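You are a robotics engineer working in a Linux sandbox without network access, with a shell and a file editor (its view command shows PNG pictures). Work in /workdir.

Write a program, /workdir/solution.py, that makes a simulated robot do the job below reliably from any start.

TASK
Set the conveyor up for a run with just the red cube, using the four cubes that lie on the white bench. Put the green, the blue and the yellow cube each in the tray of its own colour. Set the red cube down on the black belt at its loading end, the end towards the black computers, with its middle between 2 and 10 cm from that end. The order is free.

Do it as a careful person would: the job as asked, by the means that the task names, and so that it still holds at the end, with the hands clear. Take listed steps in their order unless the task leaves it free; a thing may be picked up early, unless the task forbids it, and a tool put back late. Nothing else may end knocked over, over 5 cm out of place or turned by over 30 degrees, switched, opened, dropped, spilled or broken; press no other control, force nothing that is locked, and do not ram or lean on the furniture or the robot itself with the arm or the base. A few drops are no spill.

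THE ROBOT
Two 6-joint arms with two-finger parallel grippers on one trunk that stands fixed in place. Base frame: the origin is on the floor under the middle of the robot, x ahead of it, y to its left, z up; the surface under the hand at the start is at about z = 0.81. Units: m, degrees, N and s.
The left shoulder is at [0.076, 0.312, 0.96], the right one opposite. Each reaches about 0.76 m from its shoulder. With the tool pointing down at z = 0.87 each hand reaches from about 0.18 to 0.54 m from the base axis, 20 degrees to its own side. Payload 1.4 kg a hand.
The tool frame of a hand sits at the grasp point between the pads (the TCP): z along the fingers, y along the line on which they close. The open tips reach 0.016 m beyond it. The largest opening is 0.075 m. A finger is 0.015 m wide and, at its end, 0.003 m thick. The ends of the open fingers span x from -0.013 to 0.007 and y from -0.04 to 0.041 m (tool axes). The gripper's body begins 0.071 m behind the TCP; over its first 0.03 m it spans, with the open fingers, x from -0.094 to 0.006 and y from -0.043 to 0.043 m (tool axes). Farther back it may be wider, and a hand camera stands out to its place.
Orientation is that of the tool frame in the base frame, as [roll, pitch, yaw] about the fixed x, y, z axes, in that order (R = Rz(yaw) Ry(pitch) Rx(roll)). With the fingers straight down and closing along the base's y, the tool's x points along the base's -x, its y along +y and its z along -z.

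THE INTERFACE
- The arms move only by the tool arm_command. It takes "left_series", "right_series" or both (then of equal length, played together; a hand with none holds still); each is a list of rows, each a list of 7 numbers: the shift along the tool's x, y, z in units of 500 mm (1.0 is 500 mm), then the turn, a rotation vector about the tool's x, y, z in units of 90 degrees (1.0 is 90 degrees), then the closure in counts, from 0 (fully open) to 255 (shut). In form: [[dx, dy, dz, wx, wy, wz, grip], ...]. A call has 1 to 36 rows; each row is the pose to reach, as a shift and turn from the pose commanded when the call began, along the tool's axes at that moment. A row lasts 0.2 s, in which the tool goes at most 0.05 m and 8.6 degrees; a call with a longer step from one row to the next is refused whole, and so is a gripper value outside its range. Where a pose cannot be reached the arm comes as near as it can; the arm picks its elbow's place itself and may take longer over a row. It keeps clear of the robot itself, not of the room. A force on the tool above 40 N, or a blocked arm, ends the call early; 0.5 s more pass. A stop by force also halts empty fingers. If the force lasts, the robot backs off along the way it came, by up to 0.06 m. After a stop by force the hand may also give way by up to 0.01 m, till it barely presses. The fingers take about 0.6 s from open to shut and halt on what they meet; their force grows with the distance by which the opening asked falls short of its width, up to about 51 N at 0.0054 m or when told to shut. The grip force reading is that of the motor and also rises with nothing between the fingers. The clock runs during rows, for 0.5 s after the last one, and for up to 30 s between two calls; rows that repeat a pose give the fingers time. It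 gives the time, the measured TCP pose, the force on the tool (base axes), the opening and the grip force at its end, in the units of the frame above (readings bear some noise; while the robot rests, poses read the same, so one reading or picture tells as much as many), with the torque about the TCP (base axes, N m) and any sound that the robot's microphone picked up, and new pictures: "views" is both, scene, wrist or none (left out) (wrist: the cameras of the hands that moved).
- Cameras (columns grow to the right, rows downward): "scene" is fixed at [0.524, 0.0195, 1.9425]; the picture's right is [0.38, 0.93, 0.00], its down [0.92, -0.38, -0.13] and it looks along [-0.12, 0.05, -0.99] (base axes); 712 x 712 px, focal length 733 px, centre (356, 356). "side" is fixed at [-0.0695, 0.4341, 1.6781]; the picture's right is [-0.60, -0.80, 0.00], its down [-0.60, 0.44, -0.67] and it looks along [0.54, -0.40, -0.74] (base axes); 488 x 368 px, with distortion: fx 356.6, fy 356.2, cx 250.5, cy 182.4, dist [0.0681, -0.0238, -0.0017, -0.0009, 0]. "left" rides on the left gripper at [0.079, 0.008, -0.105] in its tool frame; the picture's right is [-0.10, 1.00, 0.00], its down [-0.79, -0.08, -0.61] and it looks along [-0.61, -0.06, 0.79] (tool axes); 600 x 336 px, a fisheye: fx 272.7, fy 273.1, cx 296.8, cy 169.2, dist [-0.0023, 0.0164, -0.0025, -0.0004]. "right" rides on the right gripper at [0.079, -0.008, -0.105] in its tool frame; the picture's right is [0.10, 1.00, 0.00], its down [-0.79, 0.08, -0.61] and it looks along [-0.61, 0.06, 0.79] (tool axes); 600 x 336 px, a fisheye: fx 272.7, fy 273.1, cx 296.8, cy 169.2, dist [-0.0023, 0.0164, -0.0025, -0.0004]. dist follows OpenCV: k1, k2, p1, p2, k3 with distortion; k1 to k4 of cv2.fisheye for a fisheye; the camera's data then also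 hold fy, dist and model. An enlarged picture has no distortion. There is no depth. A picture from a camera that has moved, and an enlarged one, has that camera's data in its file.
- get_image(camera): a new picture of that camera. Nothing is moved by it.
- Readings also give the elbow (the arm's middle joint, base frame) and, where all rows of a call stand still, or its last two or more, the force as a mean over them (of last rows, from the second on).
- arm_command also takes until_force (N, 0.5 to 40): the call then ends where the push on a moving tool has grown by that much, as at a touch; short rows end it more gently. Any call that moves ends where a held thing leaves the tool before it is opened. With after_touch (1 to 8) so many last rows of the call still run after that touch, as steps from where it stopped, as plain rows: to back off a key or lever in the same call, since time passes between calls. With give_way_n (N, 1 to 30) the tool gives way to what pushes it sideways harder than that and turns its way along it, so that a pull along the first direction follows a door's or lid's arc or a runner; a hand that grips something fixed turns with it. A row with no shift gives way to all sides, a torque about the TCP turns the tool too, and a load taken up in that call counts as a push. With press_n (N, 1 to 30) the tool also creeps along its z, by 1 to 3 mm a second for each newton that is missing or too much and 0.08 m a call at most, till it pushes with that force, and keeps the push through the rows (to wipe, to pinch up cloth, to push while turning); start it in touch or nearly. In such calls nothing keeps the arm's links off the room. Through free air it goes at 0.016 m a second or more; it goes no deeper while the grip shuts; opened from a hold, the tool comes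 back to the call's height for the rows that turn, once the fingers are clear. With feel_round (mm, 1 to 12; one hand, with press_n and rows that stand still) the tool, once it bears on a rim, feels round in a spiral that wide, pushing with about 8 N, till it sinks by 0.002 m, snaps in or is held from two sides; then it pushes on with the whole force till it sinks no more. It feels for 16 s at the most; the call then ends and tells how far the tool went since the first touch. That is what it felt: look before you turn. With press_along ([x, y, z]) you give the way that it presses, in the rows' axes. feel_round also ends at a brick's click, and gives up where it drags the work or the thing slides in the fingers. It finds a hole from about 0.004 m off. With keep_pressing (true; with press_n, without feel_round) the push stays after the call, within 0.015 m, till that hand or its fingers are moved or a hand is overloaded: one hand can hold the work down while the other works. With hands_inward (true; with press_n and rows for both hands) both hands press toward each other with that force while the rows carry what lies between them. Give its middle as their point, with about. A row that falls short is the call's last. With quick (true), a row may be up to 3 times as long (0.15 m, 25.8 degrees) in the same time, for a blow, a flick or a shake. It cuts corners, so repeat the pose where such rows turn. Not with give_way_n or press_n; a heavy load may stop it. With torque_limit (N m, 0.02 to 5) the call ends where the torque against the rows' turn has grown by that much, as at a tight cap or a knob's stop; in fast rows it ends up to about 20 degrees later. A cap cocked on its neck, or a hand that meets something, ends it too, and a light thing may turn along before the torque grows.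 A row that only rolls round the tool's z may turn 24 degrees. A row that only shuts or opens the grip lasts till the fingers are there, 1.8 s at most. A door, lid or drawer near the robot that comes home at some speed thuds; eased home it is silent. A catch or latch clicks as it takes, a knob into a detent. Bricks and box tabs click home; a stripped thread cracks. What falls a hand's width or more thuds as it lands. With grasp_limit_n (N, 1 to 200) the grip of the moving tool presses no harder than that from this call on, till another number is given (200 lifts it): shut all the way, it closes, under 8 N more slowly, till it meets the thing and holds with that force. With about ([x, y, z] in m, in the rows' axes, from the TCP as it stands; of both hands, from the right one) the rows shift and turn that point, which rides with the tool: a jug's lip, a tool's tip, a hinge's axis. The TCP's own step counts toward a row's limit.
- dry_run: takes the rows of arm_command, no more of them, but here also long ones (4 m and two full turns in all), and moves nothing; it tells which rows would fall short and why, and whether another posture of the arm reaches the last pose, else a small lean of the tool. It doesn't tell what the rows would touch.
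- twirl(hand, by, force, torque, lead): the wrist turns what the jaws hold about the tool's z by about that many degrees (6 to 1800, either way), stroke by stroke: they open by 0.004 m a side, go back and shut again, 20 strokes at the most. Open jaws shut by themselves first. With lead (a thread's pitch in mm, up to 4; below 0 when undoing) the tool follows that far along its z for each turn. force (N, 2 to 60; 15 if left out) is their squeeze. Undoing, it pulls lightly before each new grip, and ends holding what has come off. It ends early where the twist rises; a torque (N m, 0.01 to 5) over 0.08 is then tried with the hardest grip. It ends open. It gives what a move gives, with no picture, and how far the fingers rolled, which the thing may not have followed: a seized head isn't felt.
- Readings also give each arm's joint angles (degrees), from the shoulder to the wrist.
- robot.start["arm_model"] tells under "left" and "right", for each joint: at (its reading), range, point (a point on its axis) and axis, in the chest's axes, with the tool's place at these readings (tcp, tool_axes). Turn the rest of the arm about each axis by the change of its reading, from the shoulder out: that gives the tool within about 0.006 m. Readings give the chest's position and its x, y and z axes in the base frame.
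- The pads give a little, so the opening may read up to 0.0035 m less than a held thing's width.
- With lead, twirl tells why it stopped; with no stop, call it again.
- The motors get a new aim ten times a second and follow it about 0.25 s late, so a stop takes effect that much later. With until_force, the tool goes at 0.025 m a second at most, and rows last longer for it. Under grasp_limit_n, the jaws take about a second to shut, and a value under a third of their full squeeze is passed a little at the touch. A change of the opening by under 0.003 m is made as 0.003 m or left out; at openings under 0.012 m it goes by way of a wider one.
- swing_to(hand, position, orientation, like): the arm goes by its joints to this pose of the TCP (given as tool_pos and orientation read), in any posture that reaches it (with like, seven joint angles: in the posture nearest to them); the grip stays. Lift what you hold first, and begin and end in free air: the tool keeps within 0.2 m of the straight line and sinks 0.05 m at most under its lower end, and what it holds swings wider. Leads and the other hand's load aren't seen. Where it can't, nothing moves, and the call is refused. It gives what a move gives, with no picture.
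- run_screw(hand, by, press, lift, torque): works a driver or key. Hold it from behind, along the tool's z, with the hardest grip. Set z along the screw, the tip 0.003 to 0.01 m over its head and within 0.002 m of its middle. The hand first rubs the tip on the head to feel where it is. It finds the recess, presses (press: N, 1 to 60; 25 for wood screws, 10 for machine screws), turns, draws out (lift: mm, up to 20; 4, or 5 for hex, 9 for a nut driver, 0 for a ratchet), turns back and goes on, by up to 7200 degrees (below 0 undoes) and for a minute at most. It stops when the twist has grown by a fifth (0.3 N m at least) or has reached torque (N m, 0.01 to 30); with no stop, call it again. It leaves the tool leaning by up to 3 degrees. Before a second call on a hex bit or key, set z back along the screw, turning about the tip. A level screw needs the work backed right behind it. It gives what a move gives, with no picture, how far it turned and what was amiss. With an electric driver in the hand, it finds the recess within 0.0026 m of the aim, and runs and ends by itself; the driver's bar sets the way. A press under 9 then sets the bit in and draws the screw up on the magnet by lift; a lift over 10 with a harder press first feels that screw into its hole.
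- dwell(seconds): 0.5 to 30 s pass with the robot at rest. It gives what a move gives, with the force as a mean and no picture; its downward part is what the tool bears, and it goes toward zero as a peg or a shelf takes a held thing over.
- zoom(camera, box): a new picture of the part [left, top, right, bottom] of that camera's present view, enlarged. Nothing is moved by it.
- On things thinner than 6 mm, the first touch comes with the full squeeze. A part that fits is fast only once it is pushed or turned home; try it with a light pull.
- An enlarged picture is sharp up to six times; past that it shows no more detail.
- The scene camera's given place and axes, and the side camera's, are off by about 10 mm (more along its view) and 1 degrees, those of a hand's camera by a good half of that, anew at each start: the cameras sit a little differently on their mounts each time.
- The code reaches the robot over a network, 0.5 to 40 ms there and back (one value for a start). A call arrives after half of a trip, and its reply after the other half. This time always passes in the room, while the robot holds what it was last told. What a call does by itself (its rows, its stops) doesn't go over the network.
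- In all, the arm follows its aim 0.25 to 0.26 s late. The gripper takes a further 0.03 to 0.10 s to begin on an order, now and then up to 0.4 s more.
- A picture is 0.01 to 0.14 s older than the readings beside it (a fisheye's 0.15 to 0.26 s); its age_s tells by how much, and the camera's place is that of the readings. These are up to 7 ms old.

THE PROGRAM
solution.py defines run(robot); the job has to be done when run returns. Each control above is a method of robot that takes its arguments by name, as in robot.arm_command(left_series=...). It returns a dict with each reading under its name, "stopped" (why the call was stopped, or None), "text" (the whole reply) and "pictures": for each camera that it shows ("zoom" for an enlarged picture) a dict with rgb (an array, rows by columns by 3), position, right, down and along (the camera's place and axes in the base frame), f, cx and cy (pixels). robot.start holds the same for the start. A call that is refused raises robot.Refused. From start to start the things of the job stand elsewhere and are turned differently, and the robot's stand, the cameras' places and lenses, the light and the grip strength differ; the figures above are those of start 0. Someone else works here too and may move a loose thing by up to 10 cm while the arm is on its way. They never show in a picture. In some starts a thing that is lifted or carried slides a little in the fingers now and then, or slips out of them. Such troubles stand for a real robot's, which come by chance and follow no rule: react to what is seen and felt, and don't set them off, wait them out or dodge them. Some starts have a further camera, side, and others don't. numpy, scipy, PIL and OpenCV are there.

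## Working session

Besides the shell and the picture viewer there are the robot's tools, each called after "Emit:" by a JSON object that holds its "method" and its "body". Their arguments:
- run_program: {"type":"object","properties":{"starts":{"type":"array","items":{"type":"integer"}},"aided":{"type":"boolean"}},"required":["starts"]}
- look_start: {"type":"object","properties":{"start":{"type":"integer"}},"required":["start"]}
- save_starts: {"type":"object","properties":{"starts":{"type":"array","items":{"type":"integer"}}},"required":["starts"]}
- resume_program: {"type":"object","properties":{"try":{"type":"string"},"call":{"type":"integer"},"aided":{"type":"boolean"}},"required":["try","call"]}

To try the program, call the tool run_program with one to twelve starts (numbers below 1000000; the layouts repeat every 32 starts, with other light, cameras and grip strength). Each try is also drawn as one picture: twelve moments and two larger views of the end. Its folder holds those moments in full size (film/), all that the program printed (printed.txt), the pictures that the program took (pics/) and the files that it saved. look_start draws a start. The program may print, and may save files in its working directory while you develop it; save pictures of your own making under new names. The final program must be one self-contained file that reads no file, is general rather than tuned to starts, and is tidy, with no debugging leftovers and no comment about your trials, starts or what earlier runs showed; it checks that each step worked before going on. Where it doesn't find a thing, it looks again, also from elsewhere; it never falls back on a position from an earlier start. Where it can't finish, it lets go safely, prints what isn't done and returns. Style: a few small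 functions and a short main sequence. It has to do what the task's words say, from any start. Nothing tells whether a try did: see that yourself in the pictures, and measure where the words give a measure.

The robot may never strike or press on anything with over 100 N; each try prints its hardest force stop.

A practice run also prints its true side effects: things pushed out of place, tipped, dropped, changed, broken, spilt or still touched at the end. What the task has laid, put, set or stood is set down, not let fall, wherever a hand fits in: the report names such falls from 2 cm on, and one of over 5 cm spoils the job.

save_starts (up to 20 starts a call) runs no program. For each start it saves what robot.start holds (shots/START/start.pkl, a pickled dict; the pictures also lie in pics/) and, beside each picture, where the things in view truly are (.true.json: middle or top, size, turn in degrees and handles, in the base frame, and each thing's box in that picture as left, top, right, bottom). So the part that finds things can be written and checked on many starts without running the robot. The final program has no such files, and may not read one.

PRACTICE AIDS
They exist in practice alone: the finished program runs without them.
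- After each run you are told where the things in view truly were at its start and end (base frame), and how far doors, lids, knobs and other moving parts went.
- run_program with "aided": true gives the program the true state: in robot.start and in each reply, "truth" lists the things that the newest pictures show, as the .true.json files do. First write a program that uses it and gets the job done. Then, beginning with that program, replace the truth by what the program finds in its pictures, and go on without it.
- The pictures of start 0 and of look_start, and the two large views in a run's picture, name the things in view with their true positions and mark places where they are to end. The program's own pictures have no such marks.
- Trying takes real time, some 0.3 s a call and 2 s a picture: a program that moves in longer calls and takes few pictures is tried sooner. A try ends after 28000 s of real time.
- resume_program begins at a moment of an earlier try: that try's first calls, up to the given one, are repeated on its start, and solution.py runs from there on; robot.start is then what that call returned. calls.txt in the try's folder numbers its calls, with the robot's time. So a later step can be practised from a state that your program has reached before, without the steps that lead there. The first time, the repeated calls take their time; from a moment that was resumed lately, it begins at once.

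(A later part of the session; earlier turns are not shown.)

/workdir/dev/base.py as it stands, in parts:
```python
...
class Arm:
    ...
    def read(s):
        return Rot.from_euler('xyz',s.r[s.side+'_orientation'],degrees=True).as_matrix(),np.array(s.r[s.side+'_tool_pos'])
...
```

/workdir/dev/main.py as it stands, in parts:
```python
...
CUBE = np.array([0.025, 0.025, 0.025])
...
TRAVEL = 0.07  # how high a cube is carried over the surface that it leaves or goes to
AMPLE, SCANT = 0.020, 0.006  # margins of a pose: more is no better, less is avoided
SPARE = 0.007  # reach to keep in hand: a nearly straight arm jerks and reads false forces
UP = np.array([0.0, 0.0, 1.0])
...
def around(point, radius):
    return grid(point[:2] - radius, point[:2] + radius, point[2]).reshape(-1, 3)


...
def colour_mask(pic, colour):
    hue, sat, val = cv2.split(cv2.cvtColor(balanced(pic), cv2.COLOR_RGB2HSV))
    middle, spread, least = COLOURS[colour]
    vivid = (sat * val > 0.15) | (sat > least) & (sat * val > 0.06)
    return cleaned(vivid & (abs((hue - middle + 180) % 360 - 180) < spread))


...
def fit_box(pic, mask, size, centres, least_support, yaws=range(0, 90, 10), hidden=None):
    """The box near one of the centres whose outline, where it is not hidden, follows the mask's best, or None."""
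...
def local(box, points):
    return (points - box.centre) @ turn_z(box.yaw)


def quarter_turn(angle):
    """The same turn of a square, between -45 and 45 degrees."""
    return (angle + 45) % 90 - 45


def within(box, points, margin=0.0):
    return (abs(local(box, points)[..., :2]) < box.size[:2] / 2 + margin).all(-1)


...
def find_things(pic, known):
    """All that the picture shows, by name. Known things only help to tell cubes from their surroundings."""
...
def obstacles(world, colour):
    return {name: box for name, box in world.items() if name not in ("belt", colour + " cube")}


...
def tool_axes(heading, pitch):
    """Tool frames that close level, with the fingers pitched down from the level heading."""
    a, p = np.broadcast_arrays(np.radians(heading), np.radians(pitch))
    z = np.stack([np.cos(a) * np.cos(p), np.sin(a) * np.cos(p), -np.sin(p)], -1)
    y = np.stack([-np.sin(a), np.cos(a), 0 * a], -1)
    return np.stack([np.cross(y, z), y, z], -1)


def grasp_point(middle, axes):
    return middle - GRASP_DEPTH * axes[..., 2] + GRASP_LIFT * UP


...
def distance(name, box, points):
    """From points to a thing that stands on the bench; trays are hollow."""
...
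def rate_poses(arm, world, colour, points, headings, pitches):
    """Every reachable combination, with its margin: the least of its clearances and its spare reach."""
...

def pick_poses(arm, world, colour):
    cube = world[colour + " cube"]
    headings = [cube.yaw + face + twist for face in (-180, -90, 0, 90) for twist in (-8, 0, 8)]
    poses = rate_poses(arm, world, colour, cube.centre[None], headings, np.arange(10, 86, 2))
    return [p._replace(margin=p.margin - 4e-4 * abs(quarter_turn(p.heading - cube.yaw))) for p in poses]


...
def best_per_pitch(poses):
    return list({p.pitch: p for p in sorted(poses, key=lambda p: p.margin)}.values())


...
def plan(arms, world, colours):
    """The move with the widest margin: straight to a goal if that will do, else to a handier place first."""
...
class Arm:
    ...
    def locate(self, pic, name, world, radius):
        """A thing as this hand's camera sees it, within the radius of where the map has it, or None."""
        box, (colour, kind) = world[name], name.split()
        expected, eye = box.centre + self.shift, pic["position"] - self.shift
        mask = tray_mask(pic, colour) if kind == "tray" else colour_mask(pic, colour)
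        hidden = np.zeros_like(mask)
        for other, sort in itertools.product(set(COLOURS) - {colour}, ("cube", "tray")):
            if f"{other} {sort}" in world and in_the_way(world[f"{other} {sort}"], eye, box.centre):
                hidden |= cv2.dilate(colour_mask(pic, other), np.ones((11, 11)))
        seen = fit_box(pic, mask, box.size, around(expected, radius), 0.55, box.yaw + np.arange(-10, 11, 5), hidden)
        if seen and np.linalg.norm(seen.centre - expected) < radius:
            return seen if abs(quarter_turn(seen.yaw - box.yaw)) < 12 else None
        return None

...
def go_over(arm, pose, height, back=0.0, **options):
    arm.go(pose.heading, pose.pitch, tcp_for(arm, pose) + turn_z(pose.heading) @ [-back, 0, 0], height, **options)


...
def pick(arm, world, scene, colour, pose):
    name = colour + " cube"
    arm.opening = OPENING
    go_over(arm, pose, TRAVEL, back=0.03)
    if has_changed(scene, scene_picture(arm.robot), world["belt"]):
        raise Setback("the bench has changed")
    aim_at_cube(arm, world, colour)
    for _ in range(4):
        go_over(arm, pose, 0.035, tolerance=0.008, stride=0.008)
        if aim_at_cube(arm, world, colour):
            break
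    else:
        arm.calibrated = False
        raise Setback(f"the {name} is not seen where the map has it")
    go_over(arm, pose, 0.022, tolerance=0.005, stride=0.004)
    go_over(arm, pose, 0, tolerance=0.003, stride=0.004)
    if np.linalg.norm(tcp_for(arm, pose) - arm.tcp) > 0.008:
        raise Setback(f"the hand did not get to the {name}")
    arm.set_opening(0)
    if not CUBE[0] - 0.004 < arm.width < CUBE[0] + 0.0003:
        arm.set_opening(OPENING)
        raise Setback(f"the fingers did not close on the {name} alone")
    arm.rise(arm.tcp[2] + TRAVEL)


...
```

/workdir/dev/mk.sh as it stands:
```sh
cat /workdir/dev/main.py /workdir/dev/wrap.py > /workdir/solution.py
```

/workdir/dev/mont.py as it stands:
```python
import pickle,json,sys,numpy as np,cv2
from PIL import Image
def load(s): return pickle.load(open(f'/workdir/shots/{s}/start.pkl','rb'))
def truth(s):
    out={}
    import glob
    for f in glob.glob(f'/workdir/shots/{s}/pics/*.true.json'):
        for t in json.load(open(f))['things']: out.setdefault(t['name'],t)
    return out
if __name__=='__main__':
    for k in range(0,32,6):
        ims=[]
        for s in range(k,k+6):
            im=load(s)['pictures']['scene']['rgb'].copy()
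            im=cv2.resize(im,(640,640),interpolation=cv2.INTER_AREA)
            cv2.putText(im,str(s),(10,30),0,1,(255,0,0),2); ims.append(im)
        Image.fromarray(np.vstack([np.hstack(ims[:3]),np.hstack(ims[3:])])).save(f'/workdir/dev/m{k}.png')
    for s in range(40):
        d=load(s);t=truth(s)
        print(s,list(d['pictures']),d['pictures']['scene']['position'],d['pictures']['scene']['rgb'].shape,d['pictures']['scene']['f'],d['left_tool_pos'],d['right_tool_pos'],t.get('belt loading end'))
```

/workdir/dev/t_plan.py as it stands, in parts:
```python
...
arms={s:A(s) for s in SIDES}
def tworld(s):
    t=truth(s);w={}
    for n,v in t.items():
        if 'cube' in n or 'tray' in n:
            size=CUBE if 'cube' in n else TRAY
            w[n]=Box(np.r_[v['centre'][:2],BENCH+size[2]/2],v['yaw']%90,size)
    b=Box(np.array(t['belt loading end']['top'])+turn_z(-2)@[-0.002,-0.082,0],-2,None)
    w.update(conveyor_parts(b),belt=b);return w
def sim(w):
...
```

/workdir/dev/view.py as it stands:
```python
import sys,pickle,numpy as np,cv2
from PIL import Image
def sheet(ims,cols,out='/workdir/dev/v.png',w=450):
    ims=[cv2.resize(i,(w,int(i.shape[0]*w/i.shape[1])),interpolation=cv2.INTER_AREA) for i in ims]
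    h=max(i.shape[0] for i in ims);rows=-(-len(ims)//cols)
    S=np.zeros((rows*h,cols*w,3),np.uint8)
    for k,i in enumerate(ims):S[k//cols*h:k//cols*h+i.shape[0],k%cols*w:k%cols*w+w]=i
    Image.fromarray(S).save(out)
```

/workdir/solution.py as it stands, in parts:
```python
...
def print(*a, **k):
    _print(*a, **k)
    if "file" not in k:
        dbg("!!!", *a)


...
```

Emit:
{"method": "resume_program", "body": {"try": "031_start2030", "call": 1}}

```text
start 2030: the program ran to its end; ended at 262 s after 127 calls; force stops 0; side effects: cube red was dropped, not set down; red cube was let fall 10 cm into its place; picture: runs/034_start2030/film.png
truly, at the start (base frame, m): yellow cube middle [0.593, 0.1, 0.912], turned 48.0 degrees; yellow tray middle [0.443, 0.317, 0.916], turned -17.0 degrees; blue cube middle [0.6, -0.008, 0.912], turned -137.0 degrees; blue tray middle [0.428, -0.027, 0.916], turned 95.0 degrees; green cube middle [0.592, -0.073, 0.912], turned 97.0 degrees; green tray middle [0.515, -0.239, 0.916], turned -2.0 degrees; red cube middle [0.509, -0.129, 0.912], turned -173.0 degrees; belt loading end top [0.754, -0.097, 0.955], turned -92.0 degrees
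truly, at the end (base frame, m): yellow cube middle [0.445, 0.32, 0.915], turned 71.0 degrees; yellow tray middle [0.445, 0.317, 0.916], turned -17.0 degrees; blue cube middle [0.426, -0.028, 0.915], turned -175.0 degrees; blue tray middle [0.432, -0.024, 0.916], turned 95.0 degrees; green cube middle [0.519, -0.238, 0.915], turned 90.0 degrees; green tray middle [0.521, -0.238, 0.916], turned -1.0 degrees; red cube middle [0.85, -0.101, 0.915], turned -158.0 degrees; belt loading end top [0.754, -0.097, 0.955], turned -92.0 degrees
truly, parts that move: stabiliser button slides from 0 (shut) to 2 (open) mm: -0 at the start, -0 to -0 on the way, -0 at the end; near computer button slides from 0 (shut) to 2 (open) mm: -0 at the start, -0 to -0 on the way, -0 at the end
TEST DROP red wrong at [ 0.719 -0.125  1.035]
TEST DROP green wrong at [ 0.444 -0.037  0.989]
NOT DONE: the red cube is not seen at its goal, the belt
```

```bash
cd /workdir/dev; python3 - <<'E'
import ast,re
src=open('main.py').read();t=ast.parse(src)
names=set()
for n in ast.walk(t):
    if isinstance(n,(ast.FunctionDef,ast.ClassDef)):names.add(n.name)
    if isinstance(n,ast.Name) and isinstance(n.ctx,ast.Store):names.add(n.id)
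    if isinstance(n,ast.alias):names.add(n.asname or n.name)
print('used once:',[n for n in names if len(re.findall(r'\b'+n+r'\b',src))<2])
for f in ast.walk(t):
    if isinstance(f,ast.FunctionDef):
        used={n.id for n in ast.walk(f) if isinstance(n,ast.Name) and isinstance(n.ctx,ast.Load)}
        un=[a.arg for a in f.args.args if a.arg not in used]+[n.id for n in ast.walk(f) if isinstance(n,ast.Name) and isinstance(n.ctx,ast.Store) and n.id not in used and n.id!='_']
        if un:print(f.name,'unused',un)
        if f.end_lineno-f.lineno>24:print(f.name,'lines',f.end_lineno-f.lineno+1)
print([l for l in src.splitlines() if re.search(r'open\(|pickle|dbg|trial|start \d|TODO|truth',l)])
E
diff main_v5.py main.py; cp main.py /workdir/solution.py; wc -l /workdir/solution.py
```

```text
used once: ['__init__', 'run']
fit_box lines 35
[]
11c11
< from scipy.ndimage import binary_fill_holes, map_coordinates
---
> from scipy.ndimage import binary_fill_holes, grey_opening, map_coordinates
15c15,17
< BENCH, BELT, TRAY_WALL, BELT_WIDTH = 0.900, 0.955, 0.003, 0.104
---
> BENCH, BELT = 0.900, 0.955  # heights
> BELT_WIDTH, ROLLER_RADIUS, TRAY_WALL = 0.104, 0.022, 0.003
> BELT_SPOT = (-0.011, 0.072)  # for the red cube: across the belt from its middle, along it from its very end
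97c99
<     """A colour without the tray of that colour, which is darker than its cube."""
---
>     """A colour without the tray of that colour. A cube in it is lighter than the tray and than the floor around it."""
102d103
<         light = np.median(balanced(pic), axis=2)
104c105,108
<             mask[(cover > 0) & (light < 1.3 * np.median(light[cover & mask > 0]))] = 0
---
>             light = np.median(balanced(pic), axis=2)
>             span = int(0.7 * CUBE[0] * pic["f"] / np.linalg.norm(tray.centre - pic["position"])) * 2 + 1
>             floor = grey_opening(np.where(cv2.erode(mask, np.ones((5, 5))), light, 1) * cover, span)
>             mask[(cover > 0) & (light < 1.3 * floor.clip(np.median(light[cover & mask > 0])))] = 0
192c196,198
<     return best if best.support > 0.27 else None
---
>     _, behind, above = local(best, pic["position"])
>     overhang = ROLLER_RADIUS * ((np.hypot(behind, above) - behind) / above - 1)  # of the roller's outline, seen aslant
>     return best._replace(centre=best.centre + turn_z(best.yaw) @ [0, overhang, 0]) if best.support > 0.27 else None
230a237,240
> def in_the_way(box, eye, point):
>     return (box.centre - point) @ (eye - point) > 0 and within(box, np.linspace(eye, point), 0.02).any()
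> 
> 
244c254,255
<         yield belt[within(world["conveyor"], belt)], CUBE
---
>         if colour == "red":
>             yield belt[within(world["conveyor"], belt)], CUBE
282c293,300
< def update_map(robot, world, held=None):
---
> def has_changed(before, after, belt):
>     """True if a colour has appeared in front of the conveyor, be it only a corner of a thing beside the arm."""
>     bench = grid(*WORK_AREA, BENCH).reshape(-1, 3)
>     fresh = sum(cleaned(colour_mask(after, c) > cv2.dilate(colour_mask(before, c), np.ones((9, 9)))) for c in COLOURS)
>     return sample(fresh, project(after, bench[local(belt, bench)[:, 0] < -0.08])).sum() > 20
> 
> 
> def update_map(robot, world, held):
286c304
<              and np.linalg.norm(box.centre - world[name].centre) > 0.01}
---
>              and np.linalg.norm(box.centre - world[name].centre) > 0.015}
317c335
<     return cube.centre[2] > BELT and 0.04 < along < 0.093 and abs(across) < 0.036
---
>     return cube.centre[2] > BELT and 0.047 < along < 0.097 and abs(across) < 0.036
432c450
<     spots = np.array(list(itertools.product((-0.025, -0.018, -0.011), (0.058, 0.066, 0.074), [CUBE[2] / 2 + 0.003])))
---
>     spots = np.r_[BELT_SPOT, CUBE[2] / 2 + 0.003] + 0.007 * np.array([*itertools.product((-2, -1, 0), (-1, 0, 1), [0])])
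435c453
<     return [p._replace(margin=p.margin - 0.2 * np.linalg.norm(local(belt, p.point)[:2] - [-0.011, 0.066])) for p in poses]
---
>     return [p._replace(margin=p.margin - 0.2 * np.linalg.norm(local(belt, p.point)[:2] - BELT_SPOT)) for p in poses]
590,592c608,609
<         for other in set(COLOURS) - {colour}:
<             tray = world.get(other + " tray")
<             if tray and not within(tray, box.centre) and within(tray, np.linspace(eye, box.centre), 0.02).any():
---
>         for other, sort in itertools.product(set(COLOURS) - {colour}, ("cube", "tray")):
>             if f"{other} {sort}" in world and in_the_way(world[f"{other} {sort}"], eye, box.centre):
642c659
<     """The scene camera's map; what that misses is looked for with the hands' cameras."""
---
>     """The map and the scene picture that it stands on; what that misses is looked for with the hands' cameras."""
645c662,663
<     world = find_things(scene_picture(robot), {})
---
>     scene = scene_picture(robot)
>     world = find_things(scene, {})
653,654c671,673
<         world.update(find_things(scene_picture(robot), world))
<     return world
---
>         scene = scene_picture(robot)
>         world.update(find_things(scene, world))
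>     return world, scene
678c697
< def pick(arm, world, colour, pose):
---
> def pick(arm, world, scene, colour, pose):
682c701
<     if update_map(arm.robot, world):
---
>     if has_changed(scene, scene_picture(arm.robot), world["belt"]):
756c775
< def carry_out(move, arms, world):
---
> def carry_out(move, arms, world, scene):
770c789
<         pick(arm, world, colour, move.pick)
---
>         pick(arm, world, scene, colour, move.pick)
783c802
<             world = map_bench(robot, arms)
---
>             world, scene = map_bench(robot, arms)
793c812
<             carry_out(move, arms, world)
---
>             carry_out(move, arms, world, scene)
817 /workdir/solution.py
```

Emit:
{"method": "run_program", "body": {"starts": [3201,6404,9605,12806,16008,32009,64016,96017,128019,320022,640025,960026]}}

```text
start 3201: the program ran to its end; ended at 246 s after 119 calls; force stops 0; side effects: none; picture: runs/035_start3201/film.png
truly, at the start (base frame, m): yellow cube middle [0.599, 0.052, 0.912], turned -18.0 degrees; yellow tray middle [0.513, 0.207, 0.916], turned -107.0 degrees; blue cube middle [0.58, -0.026, 0.912], turned 16.0 degrees; blue tray middle [0.476, 0.006, 0.916], turned 109.0 degrees; green cube middle [0.599, -0.095, 0.912], turned 156.0 degrees; green tray middle [0.474, -0.279, 0.916], turned -84.0 degrees; red cube middle [0.531, -0.155, 0.912], turned -166.0 degrees; belt loading end top [0.754, -0.097, 0.955], turned -92.0 degrees
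truly, at the end (base frame, m): yellow cube middle [0.513, 0.207, 0.915], turned -24.0 degrees; yellow tray middle [0.515, 0.207, 0.916], turned -107.0 degrees; blue cube middle [0.466, 0.001, 0.915], turned 20.0 degrees; blue tray middle [0.476, 0.006, 0.916], turned 109.0 degrees; green cube middle [0.479, -0.281, 0.915], turned 95.0 degrees; green tray middle [0.478, -0.279, 0.916], turned -85.0 degrees; red cube middle [0.749, -0.109, 0.967], turned -164.0 degrees; belt loading end top [0.754, -0.097, 0.955], turned -91.0 degrees
truly, parts that move: stabiliser button slides from 0 (shut) to 2 (open) mm: -0 at the start, -0 to -0 on the way, -0 at the end; near computer button slides from 0 (shut) to 2 (open) mm: -0 at the start, -0 to -0 on the way, -0 at the end

start 6404: the program ran to its end; ended at 248 s after 122 calls; force stops 0; side effects: none; picture: runs/035_start6404/film.png
truly, at the start (base frame, m): yellow cube middle [0.566, 0.272, 0.912], turned -140.0 degrees; yellow tray middle [0.41, 0.29, 0.916], turned -94.0 degrees; blue cube middle [0.548, 0.184, 0.912], turned -45.0 degrees; blue tray middle [0.448, 0.054, 0.916], turned -80.0 degrees; green cube middle [0.562, -0.017, 0.912], turned 22.0 degrees; green tray middle [0.597, -0.153, 0.916], turned -96.0 degrees; red cube middle [0.506, -0.049, 0.912], turned 151.0 degrees; belt loading end top [0.754, 0.003, 0.955], turned -92.0 degrees; stabiliser button middle [0.789, -0.353, 0.879], slid to -0.0 (shut 0.0, open 0.002); corner jig middle [0.814, -0.155, 0.901], turned -90.0 degrees; near computer button middle [0.758, -0.492, 1.048], slid to -0.0 (shut 0.0, open 0.002)
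truly, at the end (base frame, m): yellow cube middle [0.408, 0.292, 0.915], turned 178.0 degrees; yellow tray middle [0.41, 0.29, 0.916], turned -94.0 degrees; blue cube middle [0.445, 0.055, 0.915], turned 13.0 degrees; blue tray middle [0.448, 0.054, 0.916], turned -80.0 degrees; green cube middle [0.595, -0.151, 0.915], turned -11.0 degrees; green tray middle [0.598, -0.153, 0.916], turned -96.0 degrees; red cube middle [0.731, -0.009, 0.967], turned 106.0 degrees; belt loading end top [0.754, 0.003, 0.955], turned -91.0 degrees
truly, parts that move: stabiliser button slides from 0 (shut) to 2 (open) mm: -0 at the start, -0 to -0 on the way, -0 at the end; near computer button slides from 0 (shut) to 2 (open) mm: -0 at the start, -0 to -0 on the way, -0 at the end; near mouse wheel turns from 0 (shut) to 360 (open) degrees: -0 at the start, -0 to -0 on the way, -0 at the end

start 9605: the program ran to its end; ended at 239 s after 114 calls; force stops 0; side effects: none; picture: runs/035_start9605/film.png
truly, at the start (base frame, m): yellow cube middle [0.555, 0.03, 0.912], turned -88.0 degrees; yellow tray middle [0.466, 0.223, 0.916], turned -24.0 degrees; blue cube middle [0.575, -0.04, 0.912], turned 126.0 degrees; blue tray middle [0.452, 0.014, 0.916], turned 162.0 degrees; green cube middle [0.56, -0.09, 0.912], turned -90.0 degrees; green tray middle [0.481, -0.228, 0.916], turned -25.0 degrees; red cube middle [0.511, -0.122, 0.912], turned -71.0 degrees; belt loading end top [0.754, -0.097, 0.955], turned -92.0 degrees
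truly, at the end (base frame, m): yellow cube middle [0.472, 0.224, 0.915], turned -115.0 degrees; yellow tray middle [0.466, 0.223, 0.916], turned -24.0 degrees; blue cube middle [0.455, 0.012, 0.915], turned 159.0 degrees; blue tray middle [0.456, 0.011, 0.916], turned 162.0 degrees; green cube middle [0.477, -0.23, 0.915], turned -116.0 degrees; green tray middle [0.482, -0.229, 0.916], turned -25.0 degrees; red cube middle [0.747, -0.109, 0.967], turned -74.0 degrees; belt loading end top [0.754, -0.097, 0.955], turned -91.0 degrees
truly, parts that move: stabiliser button slides from 0 (shut) to 2 (open) mm: -0 at the start, -0 to -0 on the way, -0 at the end

start 12806: the program ran to its end; ended at 519 s after 278 calls; force stops 0; side effects: none; picture: runs/035_start12806/film.png
truly, at the start (base frame, m): yellow cube middle [0.595, 0.198, 0.912], turned 132.0 degrees; yellow tray middle [0.497, 0.331, 0.916], turned 73.0 degrees; blue cube middle [0.598, 0.119, 0.912], turned -154.0 degrees; blue tray middle [0.455, 0.175, 0.916], turned -144.0 degrees; green cube middle [0.59, 0.072, 0.912], turned 77.0 degrees; green tray middle [0.431, -0.094, 0.916], turned 57.0 degrees; red cube middle [0.526, 0.037, 0.912], turned 142.0 degrees; belt loading end top [0.754, 0.053, 0.955], turned -92.0 degrees; stabiliser button middle [0.789, -0.303, 0.879], slid to -0.0 (shut 0.0, open 0.002); near computer button middle [0.758, -0.442, 1.048], slid to -0.0 (shut 0.0, open 0.002); corner jig middle [0.814, -0.105, 0.901], turned -90.0 degrees
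truly, at the end (base frame, m): yellow cube middle [0.496, 0.333, 0.915], turned 160.0 degrees; yellow tray middle [0.498, 0.331, 0.916], turned 73.0 degrees; blue cube middle [0.443, 0.079, 0.915], turned -139.0 degrees; blue tray middle [0.445, 0.078, 0.916], turned -142.0 degrees; green cube middle [0.422, -0.092, 0.915], turned 57.0 degrees; green tray middle [0.433, -0.096, 0.916], turned 57.0 degrees; red cube middle [0.734, 0.032, 0.967], turned 161.0 degrees; belt loading end top [0.754, 0.053, 0.955], turned -91.0 degrees
truly, parts that move: stabiliser button slides from 0 (shut) to 2 (open) mm: -0 at the start, -0 to -0 on the way, -0 at the end; near computer button slides from 0 (shut) to 2 (open) mm: -0 at the start, -0 to -0 on the way, -0 at the end
the bench has changed
the red cube is not seen where the map has it
the red cube is not seen where the map has it
the red cube is not seen where the map has it
the red cube is not seen where the map has it
the red cube is not seen where the map has it

start 16008: the program ran to its end; ended at 243 s after 120 calls; force stops 0; side effects: none; picture: runs/035_start16008/film.png
truly, at the start (base frame, m): yellow cube middle [0.575, 0.304, 0.912], turned 18.0 degrees; yellow tray middle [0.495, 0.312, 0.916], turned 95.0 degrees; blue cube middle [0.582, 0.195, 0.912], turned -108.0 degrees; blue tray middle [0.42, 0.103, 0.916], turned 47.0 degrees; green cube middle [0.582, 0.005, 0.912], turned -147.0 degrees; green tray middle [0.443, -0.163, 0.916], turned -78.0 degrees; red cube middle [0.538, -0.055, 0.912], turned 5.0 degrees; belt loading end top [0.754, 0.003, 0.955], turned -92.0 degrees; stabiliser button middle [0.789, -0.353, 0.879], slid to -0.0 (shut 0.0, open 0.002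); corner jig middle [0.814, -0.155, 0.901], turned -90.0 degrees; near computer button middle [0.758, -0.492, 1.048], slid to -0.0 (shut 0.0, open 0.002)
truly, at the end (base frame, m): yellow cube middle [0.49, 0.313, 0.915], turned 7.0 degrees; yellow tray middle [0.495, 0.312, 0.916], turned 95.0 degrees; blue cube middle [0.422, 0.104, 0.915], turned -135.0 degrees; blue tray middle [0.421, 0.104, 0.916], turned 47.0 degrees; green cube middle [0.445, -0.161, 0.915], turned -172.0 degrees; green tray middle [0.448, -0.161, 0.916], turned -78.0 degrees; red cube middle [0.732, -0.01, 0.967], turned 22.0 degrees; belt loading end top [0.754, 0.003, 0.955], turned -91.0 degrees
truly, parts that move: stabiliser button slides from 0 (shut) to 2 (open) mm: -0 at the start, -0 to -0 on the way, -0 at the end; near computer button slides from 0 (shut) to 2 (open) mm: -0 at the start, -0 to -0 on the way, -0 at the end

start 32009: the program ran to its end; ended at 247 s after 118 calls; force stops 0; side effects: none; picture: runs/035_start32009/film.png
truly, at the start (base frame, m): yellow cube middle [0.513, 0.214, 0.912], turned 23.0 degrees; yellow tray middle [0.417, 0.322, 0.916], turned 140.0 degrees; blue cube middle [0.521, 0.096, 0.912], turned 72.0 degrees; blue tray middle [0.376, 0.174, 0.916], turned 112.0 degrees; green cube middle [0.532, -0.056, 0.912], turned 26.0 degrees; green tray middle [0.411, -0.203, 0.916], turned -180.0 degrees; red cube middle [0.483, -0.092, 0.912], turned -44.0 degrees; belt loading end top [0.704, -0.047, 0.955], turned -92.0 degrees; stabiliser button middle [0.739, -0.403, 0.879], slid to -0.0 (shut 0.0, open 0.002); near computer button middle [0.708, -0.542, 1.048], slid to -0.0 (shut 0.0, open 0.002); corner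 jig middle [0.764, -0.205, 0.901], turned -90.0 degrees
truly, at the end (base frame, m): yellow cube middle [0.415, 0.326, 0.915], turned -40.0 degrees; yellow tray middle [0.417, 0.322, 0.916], turned 140.0 degrees; blue cube middle [0.398, 0.11, 0.915], turned 19.0 degrees; blue tray middle [0.396, 0.106, 0.916], turned 111.0 degrees; green cube middle [0.412, -0.204, 0.915], turned -4.0 degrees; green tray middle [0.411, -0.203, 0.916], turned -180.0 degrees; red cube middle [0.692, -0.054, 0.967], turned -72.0 degrees; belt loading end top [0.704, -0.047, 0.955], turned -91.0 degrees
truly, parts that move: stabiliser button slides from 0 (shut) to 2 (open) mm: -0 at the start, -0 to -0 on the way, -0 at the end; near computer button slides from 0 (shut) to 2 (open) mm: -0 at the start, -0 to -0 on the way, -0 at the end; pump button slides from 0 (shut) to 2 (open) mm: -0 at the start, -0 to -0 on the way, -0 at the end
the bench has changed

start 64016: the program ran to its end; ended at 243 s after 117 calls; force stops 0; side effects: none; picture: runs/035_start64016/film.png
truly, at the start (base frame, m): yellow cube middle [0.563, 0.142, 0.912], turned -80.0 degrees; yellow tray middle [0.557, 0.326, 0.916], turned 60.0 degrees; blue cube middle [0.579, 0.031, 0.912], turned -126.0 degrees; blue tray middle [0.458, 0.039, 0.916], turned 129.0 degrees; green cube middle [0.563, -0.054, 0.912], turned 111.0 degrees; green tray middle [0.55, -0.209, 0.916], turned 79.0 degrees; red cube middle [0.482, -0.078, 0.912], turned 143.0 degrees; belt loading end top [0.754, -0.047, 0.955], turned -92.0 degrees
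truly, at the end (base frame, m): yellow cube middle [0.55, 0.327, 0.915], turned -119.0 degrees; yellow tray middle [0.557, 0.326, 0.916], turned 60.0 degrees; blue cube middle [0.453, 0.039, 0.915], turned -141.0 degrees; blue tray middle [0.46, 0.038, 0.916], turned 129.0 degrees; green cube middle [0.546, -0.211, 0.915], turned 79.0 degrees; green tray middle [0.553, -0.209, 0.916], turned 80.0 degrees; red cube middle [0.733, -0.06, 0.967], turned 112.0 degrees; belt loading end top [0.754, -0.047, 0.955], turned -91.0 degrees
truly, parts that move: stabiliser button slides from 0 (shut) to 2 (open) mm: -0 at the start, -0 to -0 on the way, -0 at the end; near computer button slides from 0 (shut) to 2 (open) mm: -0 at the start, -0 to -0 on the way, -0 at the end; near mouse wheel turns from 0 (shut) to 360 (open) degrees: -0 at the start, -0 to -0 on the way, -0 at the end

start 96017: the program ran to its end; ended at 246 s after 119 calls; force stops 0; side effects: none; picture: runs/035_start96017/film.png
truly, at the start (base frame, m): yellow cube middle [0.597, 0.112, 0.912], turned -157.0 degrees; yellow tray middle [0.487, 0.232, 0.916], turned -53.0 degrees; blue cube middle [0.584, -0.009, 0.912], turned 133.0 degrees; blue tray middle [0.448, 0.013, 0.916], turned 80.0 degrees; green cube middle [0.611, -0.084, 0.912], turned 1.0 degrees; green tray middle [0.601, -0.23, 0.916], turned 61.0 degrees; red cube middle [0.497, -0.109, 0.912], turned -20.0 degrees; belt loading end top [0.754, -0.097, 0.955], turned -92.0 degrees
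truly, at the end (base frame, m): yellow cube middle [0.493, 0.236, 0.915], turned 131.0 degrees; yellow tray middle [0.49, 0.232, 0.916], turned -53.0 degrees; blue cube middle [0.451, 0.01, 0.915], turned 167.0 degrees; blue tray middle [0.448, 0.013, 0.916], turned 80.0 degrees; green cube middle [0.599, -0.231, 0.915], turned -33.0 degrees; green tray middle [0.605, -0.23, 0.916], turned 61.0 degrees; red cube middle [0.743, -0.112, 0.967], turned 3.0 degrees; belt loading end top [0.754, -0.097, 0.955], turned -91.0 degrees
truly, parts that move: near computer button slides from 0 (shut) to 2 (open) mm: -0 at the start, -0 to -0 on the way, -0 at the end; stabiliser button slides from 0 (shut) to 2 (open) mm: -0 at the start, -0 to -0 on the way, -0 at the end

start 128019: the program ran to its end; ended at 244 s after 116 calls; force stops 0; side effects: none; picture: runs/035_start128019/film.png
truly, at the start (base frame, m): yellow cube middle [0.587, 0.062, 0.912], turned -167.0 degrees; yellow tray middle [0.441, 0.28, 0.916], turned 122.0 degrees; blue cube middle [0.579, -0.01, 0.912], turned 156.0 degrees; blue tray middle [0.445, 0.06, 0.916], turned -71.0 degrees; green cube middle [0.619, -0.096, 0.912], turned -95.0 degrees; green tray middle [0.491, -0.234, 0.916], turned -157.0 degrees; red cube middle [0.504, -0.113, 0.912], turned 10.0 degrees; belt loading end top [0.754, -0.097, 0.955], turned -92.0 degrees
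truly, at the end (base frame, m): yellow cube middle [0.439, 0.278, 0.915], turned -150.0 degrees; yellow tray middle [0.442, 0.28, 0.916], turned 122.0 degrees; blue cube middle [0.451, 0.059, 0.915], turned 110.0 degrees; blue tray middle [0.448, 0.058, 0.916], turned -71.0 degrees; green cube middle [0.496, -0.232, 0.915], turned -65.0 degrees; green tray middle [0.495, -0.233, 0.916], turned -157.0 degrees; red cube middle [0.744, -0.102, 0.967], turned 16.0 degrees; belt loading end top [0.754, -0.097, 0.955], turned -91.0 degrees
truly, parts that move: stabiliser button slides from 0 (shut) to 2 (open) mm: -0 at the start, -0 to -0 on the way, -0 at the end

start 320022: the program ran to its end; ended at 266 s after 130 calls; force stops 0; side effects: none; picture: runs/035_start320022/film.png
truly, at the start (base frame, m): yellow cube middle [0.586, 0.105, 0.912], turned 98.0 degrees; yellow tray middle [0.521, 0.372, 0.916], turned 149.0 degrees; blue cube middle [0.587, 0.026, 0.912], turned -85.0 degrees; blue tray middle [0.492, 0.046, 0.916], turned -142.0 degrees; green cube middle [0.591, -0.035, 0.912], turned -176.0 degrees; green tray middle [0.501, -0.183, 0.916], turned -151.0 degrees; red cube middle [0.498, -0.056, 0.912], turned -176.0 degrees; belt loading end top [0.754, -0.047, 0.955], turned -92.0 degrees
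truly, at the end (base frame, m): yellow cube middle [0.518, 0.375, 0.915], turned 59.0 degrees; yellow tray middle [0.521, 0.372, 0.916], turned 149.0 degrees; blue cube middle [0.487, 0.052, 0.915], turned -139.0 degrees; blue tray middle [0.492, 0.046, 0.916], turned -142.0 degrees; green cube middle [0.504, -0.184, 0.915], turned -149.0 degrees; green tray middle [0.501, -0.183, 0.916], turned -151.0 degrees; red cube middle [0.741, -0.056, 0.967], turned 108.0 degrees; belt loading end top [0.754, -0.047, 0.955], turned -91.0 degrees
truly, parts that move: stabiliser button slides from 0 (shut) to 2 (open) mm: -0 at the start, -0 to -0 on the way, -0 at the end; near computer button slides from 0 (shut) to 2 (open) mm: -0 at the start, -0 to -0 on the way, -0 at the end

start 640025: the program ran to its end; ended at 255 s after 125 calls; force stops 0; side effects: none; picture: runs/035_start640025/film.png
truly, at the start (base frame, m): yellow cube middle [0.564, 0.252, 0.912], turned 38.0 degrees; yellow tray middle [0.495, 0.403, 0.916], turned -101.0 degrees; blue cube middle [0.547, 0.145, 0.912], turned 25.0 degrees; blue tray middle [0.447, 0.119, 0.916], turned -129.0 degrees; green cube middle [0.562, 0.027, 0.912], turned 6.0 degrees; green tray middle [0.462, -0.111, 0.916], turned 62.0 degrees; red cube middle [0.515, -0.001, 0.912], turned -134.0 degrees; belt loading end top [0.754, 0.003, 0.955], turned -92.0 degrees; stabiliser button middle [0.789, -0.353, 0.879], slid to -0.0 (shut 0.0, open 0.002); corner jig middle [0.814, -0.155, 0.901], turned -90.0 degrees; near computer button middle [0.758, -0.492, 1.048], slid to -0.0 (shut 0.0, open 0.002)
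truly, at the end (base frame, m): yellow cube middle [0.489, 0.405, 0.915], turned -8.0 degrees; yellow tray middle [0.495, 0.403, 0.916], turned -101.0 degrees; blue cube middle [0.444, 0.122, 0.915], turned -38.0 degrees; blue tray middle [0.447, 0.119, 0.916], turned -129.0 degrees; green cube middle [0.461, -0.108, 0.915], turned -28.0 degrees; green tray middle [0.463, -0.111, 0.916], turned 62.0 degrees; red cube middle [0.736, -0.002, 0.967], turned -157.0 degrees; belt loading end top [0.754, 0.003, 0.955], turned -91.0 degrees
truly, parts that move: stabiliser button slides from 0 (shut) to 2 (open) mm: -0 at the start, -0 to -0 on the way, -0 at the end; near computer button slides from 0 (shut) to 2 (open) mm: -0 at the start, -0 to -0 on the way, -0 at the end

start 960026: the program ran to its end; ended at 245 s after 122 calls; force stops 0; side effects: none; picture: runs/035_start960026/film.png
truly, at the start (base frame, m): yellow cube middle [0.572, 0.183, 0.912], turned 114.0 degrees; yellow tray middle [0.416, 0.198, 0.916], turned 13.0 degrees; blue cube middle [0.592, 0.038, 0.912], turned -172.0 degrees; blue tray middle [0.491, 0.062, 0.916], turned -91.0 degrees; green cube middle [0.556, -0.102, 0.912], turned 19.0 degrees; green tray middle [0.456, -0.223, 0.916], turned 92.0 degrees; red cube middle [0.512, -0.125, 0.912], turned -84.0 degrees; belt loading end top [0.754, -0.097, 0.955], turned -92.0 degrees
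truly, at the end (base frame, m): yellow cube middle [0.417, 0.194, 0.915], turned 102.0 degrees; yellow tray middle [0.416, 0.198, 0.916], turned 12.0 degrees; blue cube middle [0.483, 0.057, 0.915], turned 176.0 degrees; blue tray middle [0.492, 0.062, 0.916], turned -91.0 degrees; green cube middle [0.454, -0.226, 0.915], turned 3.0 degrees; green tray middle [0.456, -0.223, 0.916], turned 92.0 degrees; red cube middle [0.748, -0.105, 0.967], turned -75.0 degrees; belt loading end top [0.754, -0.097, 0.955], turned -91.0 degrees
truly, parts that move: stabiliser button slides from 0 (shut) to 2 (open) mm: -0 at the start, -0 to -0 on the way, -0 at the end
```

```bash
cd /workdir/runs/035_start12806; ls pics | grep png | tr '\n' ' ' | cut -c1-2500; echo; head -3 printed.txt
```

```text
000_left.png 000_right.png 000_scene.png 000_side.png 007_scene.png 010_zoom.png 011_zoom.png 015_zoom.png 016_zoom.png 019_zoom.png 020_zoom.png 025_scene.png 026_zoom.png 028_zoom.png 037_scene.png 038_zoom.png 040_zoom.png 054_scene.png 057_scene.png 061_scene.png 064_scene.png 065_zoom.png 067_zoom.png 079_scene.png 080_zoom.png 082_zoom.png 095_scene.png 099_scene.png 100_zoom.png 102_zoom.png 110_scene.png 111_zoom.png 114_zoom.png 126_scene.png 128_scene.png 129_zoom.png 131_zoom.png 133_zoom.png 135_zoom.png 137_zoom.png 142_scene.png 144_zoom.png 145_zoom.png 147_zoom.png 148_zoom.png 150_zoom.png 151_zoom.png 155_scene.png 156_zoom.png 158_zoom.png 160_zoom.png 162_zoom.png 164_zoom.png 170_scene.png 172_zoom.png 173_zoom.png 175_zoom.png 176_zoom.png 178_zoom.png 179_zoom.png 183_scene.png 184_zoom.png 186_zoom.png 188_zoom.png 190_zoom.png 192_zoom.png 198_scene.png 200_zoom.png 201_zoom.png 203_zoom.png 204_zoom.png 206_zoom.png 207_zoom.png 211_scene.png 212_zoom.png 214_zoom.png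 216_zoom.png 218_zoom.png 220_zoom.png 225_scene.png 227_zoom.png 228_zoom.png 230_zoom.png 231_zoom.png 233_zoom.png 234_zoom.png 238_scene.png 239_zoom.png 241_zoom.png 243_zoom.png 245_zoom.png 247_zoom.png 252_scene.png 254_zoom.png 255_zoom.png 257_zoom.png 258_zoom.png 260_zoom.png 261_zoom.png 265_scene.png 266_zoom.png 268_zoom.png 275_scene.png 287_scene.png 289_scene.png 290_zoom.png 292_zoom.png 301_scene.png 312_scene.png 

the bench has changed
the red cube is not seen where the map has it
the red cube is not seen where the map has it
```

```bash
cd /workdir/dev; cat > t5.py <<'E'
import numpy as np,cv2
from PIL import Image
from view import sheet
ims=[]
for n in '126_scene 129_zoom 131_zoom 158_zoom 186_zoom 214_zoom 241_zoom 268_zoom'.split():
    im=np.array(Image.open(f'/workdir/runs/035_start12806/pics/{n}.png').convert('RGB'));cv2.putText(im,n,(10,40),0,1.3,(255,0,255),3);ims.append(im)
sheet(ims,4,w=380)
E
python3 t5.py; cat ../runs/035_start12806/pics/131_zoom.json | tr -d ' \n'
```

```text
{"position":[0.4246,0.1179,0.9843],"right":[0.6713,0.7363,0.084],"down":[0.0726,-0.1781,0.9813],"along":[0.7376,-0.6527,-0.173],"f":605.8,"cx":289.8,"cy":470.6,"age_s":0.219}
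```

View /workdir/dev/v.png

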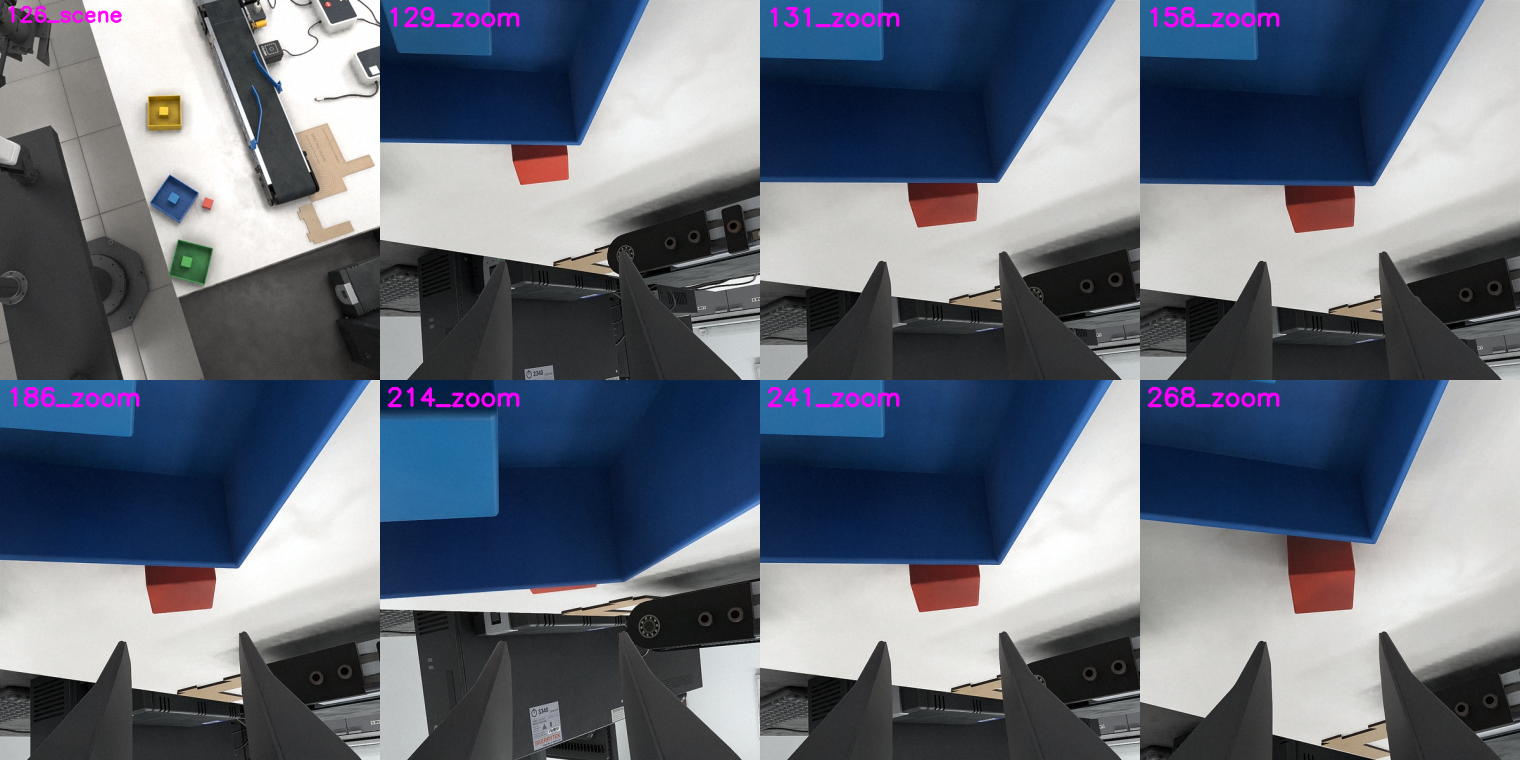

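```bash
cd /workdir/dev; cat > t6.py <<'E'
from main import *
from PIL import Image
import json
np.set_printoptions(precision=1,suppress=True)
def pic(n):
    d={k:np.array(v) if isinstance(v,list) else v for k,v in json.load(open(f'/workdir/runs/035_start12806/pics/{n}.json')).items()}
    d['rgb']=np.array(Image.open(f'/workdir/runs/035_start12806/pics/{n}.png').convert('RGB'));return d
if __name__=='__main__':
  w=find_things(pic('126_scene'),{});box=w['red cube'];print(box)
  for n in '129 131 133 135 156 158 160 184 186 188 212 214 239 241 266 268'.split():
    p=pic(n+'_zoom');hid=cv2.dilate(colour_mask(p,'blue'),np.ones((11,11)))
    b=fit_box(p,colour_mask(p,'red'),CUBE,around(box.centre,0.04),0,box.yaw+np.arange(-10,11,5),hid)
    print(n,round(b.support,2) if b else None,b and (b.centre-box.centre)*1000,b and round(quarter_turn(b.yaw-box.yaw)))
E
python3 t6.py
```

```text
Box(centre=array([0.5, 0.1, 0.9]), yaw=np.float64(52.073718531485966), size=array([0., 0., 0.]), support=np.float64(0.9970034398877667))
129 0.49 [ 20.1 -29.2   3.4] -2
131 0.45 [ 20.5 -28.3   0.9] -1
133 0.45 [ 20.8 -28.1   0.7] -1
135 0.44 [ 21.8 -27.8   0.8] -1
156 0.5 [ 20.  -29.1   2.5] -1
158 0.49 [ 20.7 -28.6   0.4] -2
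160 0.49 [ 20.9 -28.4   0.4] -1
184 0.5 [ 20.4 -29.1   2.7] -2
186 0.49 [ 21.1 -28.5   0.1] -1
188 0.5 [ 20.9 -28.3   0.3] -1
212 None None None
214 None None None
239 0.5 [ 20.4 -29.4   2.7] -2
241 0.49 [ 20.8 -28.6   0.3] -1
266 0.62 [ 19.1 -28.6  -0.3] -1
268 0.65 [ 19.4 -27.6  -2.4] -1
```

```bash
cd /workdir/dev; cp main.py main_v7.py; python3 t_plan.py | sed 's/ [0-9.]*s$//' > plan_before.txt; python3 - <<'E'
s=open('main.py').read()
def rep(a,b):
    global s
    assert s.count(a)==1,a
    s=s.replace(a,b)
rep('''        seen = fit_box(pic, mask, box.size, around(expected, radius), 0.55, box.yaw + np.arange(-10, 11, 5), hidden)
''','''        least = 0.4 if hidden.any() and kind == "cube" else 0.55
        seen = fit_box(pic, mask, box.size, around(expected, radius), least, box.yaw + np.arange(-10, 11, 5), hidden)
''')
rep('''AMPLE, SCANT =''','''LAST_LOOK = 0.035  # how high over its grasp the hand takes its last look at a cube
CAMERA = np.array([0.079, 0.0, -0.105])  # in the tool frame
AMPLE, SCANT =''')
rep('''def pick_poses(arm, world, colour):
    cube = world[colour + " cube"]
    headings = [cube.yaw + face + twist for face in (-180, -90, 0, 90) for twist in (-8, 0, 8)]
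    poses = rate_poses(arm, world, colour, cube.centre[None], headings, np.arange(10, 86, 2))
    return [p._replace(margin=p.margin - 4e-4 * abs(quarter_turn(p.heading - cube.yaw))) for p in poses]
''','''def out_of_sight(world, colour, poses):
    """For each pose, whether something hides the cube's middle from the hand's camera at the last look."""
    middle = world[colour + " cube"].centre
    axes = tool_axes([p.heading for p in poses], [p.pitch for p in poses])
    lines = np.linspace(grasp_point(middle, axes) + axes @ CAMERA + LAST_LOOK * UP, middle, 30)
    return np.any([(abs(local(box, lines)) < box.size / 2).all(-1) & ~within(box, middle)
                   for box in obstacles(world, colour).values()], axis=(0, 1))


def pick_poses(arm, world, colour):
    cube = world[colour + " cube"]
    headings = [cube.yaw + face + twist for face in (-180, -90, 0, 90) for twist in (-8, 0, 8)]
    poses = rate_poses(arm, world, colour, cube.centre[None], headings, np.arange(10, 86, 2))
    poses = [p._replace(margin=p.margin - 4e-4 * abs(quarter_turn(p.heading - cube.yaw))) for p in poses]
    return [p._replace(margin=min(p.margin, p.margin / 10)) if blind else p
            for p, blind in zip(poses, out_of_sight(world, colour, poses))]
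''')
rep('go_over(arm, pose, 0.035, tolerance=0.008, stride=0.008)','go_over(arm, pose, LAST_LOOK, tolerance=0.008, stride=0.008)')
open('main.py','w').write(s)
E
python3 t_plan.py > plan_after0.txt; sed 's/ [0-9.]*s$//' plan_after0.txt > plan_after.txt; diff plan_before.txt plan_after.txt; awk '{print $NF}' plan_after0.txt | sort -n | tail -2
cat > t7.py <<'E'
from t6 import *
from t_plan import arms,sim
w=find_things(pic('126_scene'),{})
m=plan(arms,w,['red']);print(m)
P=pick_poses(arms['left'],w,'red')
print([(int(p.heading),int(p.pitch),round(p.margin*1000,1)) for p in best_per_pitch(P)][::2])
E
python3 t7.py
```

```text
2.8s
2.9s
Move(margin=np.float64(0.017916241233637352), colour='red', side='left', pick=Pose(margin=np.float64(0.019685555188614017), heading=np.float64(-37.926281468514034), pitch=np.int64(54), point=array([0.5, 0.1, 0.9])), to_goal=True)
[(-37, 10, np.float64(-64.6)), (-37, 14, np.float64(-54.3)), (-37, 18, np.float64(-43.7)), (-37, 22, np.float64(-32.7)), (-37, 26, np.float64(-21.6)), (-37, 30, np.float64(-10.3)), (-37, 34, np.float64(-0.2)), (-37, 40, np.float64(0.6)), (-45, 42, np.float64(0.7)), (-45, 46, np.float64(0.6)), (-37, 54, np.float64(19.7)), (-37, 50, np.float64(11.0)), (-37, 56, np.float64(19.8)), (-37, 60, np.float64(19.8)), (-37, 64, np.float64(19.8)), (-37, 68, np.float64(19.8))]
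```

```bash
cd /workdir/dev; cat > t_plan3.py <<'E'
from t_plan import *
import re,pickle
from multiprocessing import Pool
def moved(seed):
    rng=np.random.default_rng(seed);s=seed%32;w=tworld(s)
    rad=lambda b:np.hypot(*b.size[:2])/2
    while True:
        n=rng.choice([k for k in w if ('tray' if seed%4 else 'cube') in k]);a=rng.uniform(0,6.283)
        b=w[n]._replace(centre=w[n].centre+rng.uniform(0.05,0.1)*np.array([np.cos(a),np.sin(a),0]))
        off=w['belt'].centre[0]-0.75
        if b.centre[0]<0.40+off or b.centre[1]<w['belt'].centre[1]-0.14 or distance('',w['conveyor'],b.centre)<rad(b)+0.003:continue
        if all(np.linalg.norm((o.centre-b.centre)[:2])>rad(o)+rad(b)+0.003 for k,o in w.items() if k!=n and ('tray' in k or 'cube' in k)):break
    w[n]=b;return s,n,b,w
def one(seed):
    s,n,b,w=moved(seed)
    for x in arms.values():x.shift=np.array([0.003,0,0.012 if x.side=='right' else 0])
    return seed,n,b.centre[:2].round(3),sim(w)
if __name__=='__main__':
    R=Pool(2).map(one,range(320),4)
    m=[min(int(v) for v in re.findall(r':(-?\d+)',r[3])) for r in R]
    print(np.percentile(m,[0,2,5,10,25,50]),'relays',sum('*' in r[3] for r in R))
    for k,r in zip(m,R):
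        if k<4 or 'STUCK' in r[3]:print(*r)
E
time python3 t_plan3.py; sh mk.sh; grep -n "get_image" ../runs/035_start12806/calls.txt | sed -n 4,12p
```

```text
[ 2.    5.38  7.    9.    9.   11.  ] relays 2
60 yellow cube [0.648 0.168]  bl(54:17 66:18) gr(42:17 48:16) rr(42:16 17:9) yl(48:2 48:16)
41:41 87.1 s get_image
43:43 95.6 s get_image
46:46 103.4 s get_image
48:48 112.0 s get_image
61:61 132.2 s get_image
74:74 158.2 s get_image
77:77 168.0 s get_image
87:87 184.7 s get_image
101:101 211.7 s get_image
real	4m12.178s
user	8m10.916s
sys	0m4.394s
```

Emit:
{"method": "resume_program", "body": {"try": "035_start12806", "call": 100}}

```text
start 12806: the program ran to its end; ended at 294 s after 43 calls; force stops 0; side effects: none; picture: runs/036_start12806/film.png
truly, at the start (base frame, m): yellow cube middle [0.595, 0.198, 0.912], turned 132.0 degrees; yellow tray middle [0.497, 0.331, 0.916], turned 73.0 degrees; blue cube middle [0.598, 0.119, 0.912], turned -154.0 degrees; blue tray middle [0.455, 0.175, 0.916], turned -144.0 degrees; green cube middle [0.59, 0.072, 0.912], turned 77.0 degrees; green tray middle [0.431, -0.094, 0.916], turned 57.0 degrees; red cube middle [0.526, 0.037, 0.912], turned 142.0 degrees; belt loading end top [0.754, 0.053, 0.955], turned -92.0 degrees; stabiliser button middle [0.789, -0.303, 0.879], slid to -0.0 (shut 0.0, open 0.002); near computer button middle [0.758, -0.442, 1.048], slid to -0.0 (shut 0.0, open 0.002); corner jig middle [0.814, -0.105, 0.901], turned -90.0 degrees
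truly, at the end (base frame, m): yellow cube middle [0.496, 0.333, 0.915], turned 160.0 degrees; yellow tray middle [0.498, 0.331, 0.916], turned 73.0 degrees; blue cube middle [0.443, 0.079, 0.915], turned -139.0 degrees; blue tray middle [0.445, 0.078, 0.916], turned -142.0 degrees; green cube middle [0.422, -0.092, 0.915], turned 57.0 degrees; green tray middle [0.433, -0.096, 0.916], turned 57.0 degrees; red cube middle [0.735, 0.036, 0.967], turned 164.0 degrees; belt loading end top [0.754, 0.053, 0.955], turned -91.0 degrees
truly, parts that move: stabiliser button slides from 0 (shut) to 2 (open) mm: -0 at the start, -0 to -0 on the way, -0 at the end; near computer button slides from 0 (shut) to 2 (open) mm: -0 at the start, -0 to -0 on the way, -0 at the end
```

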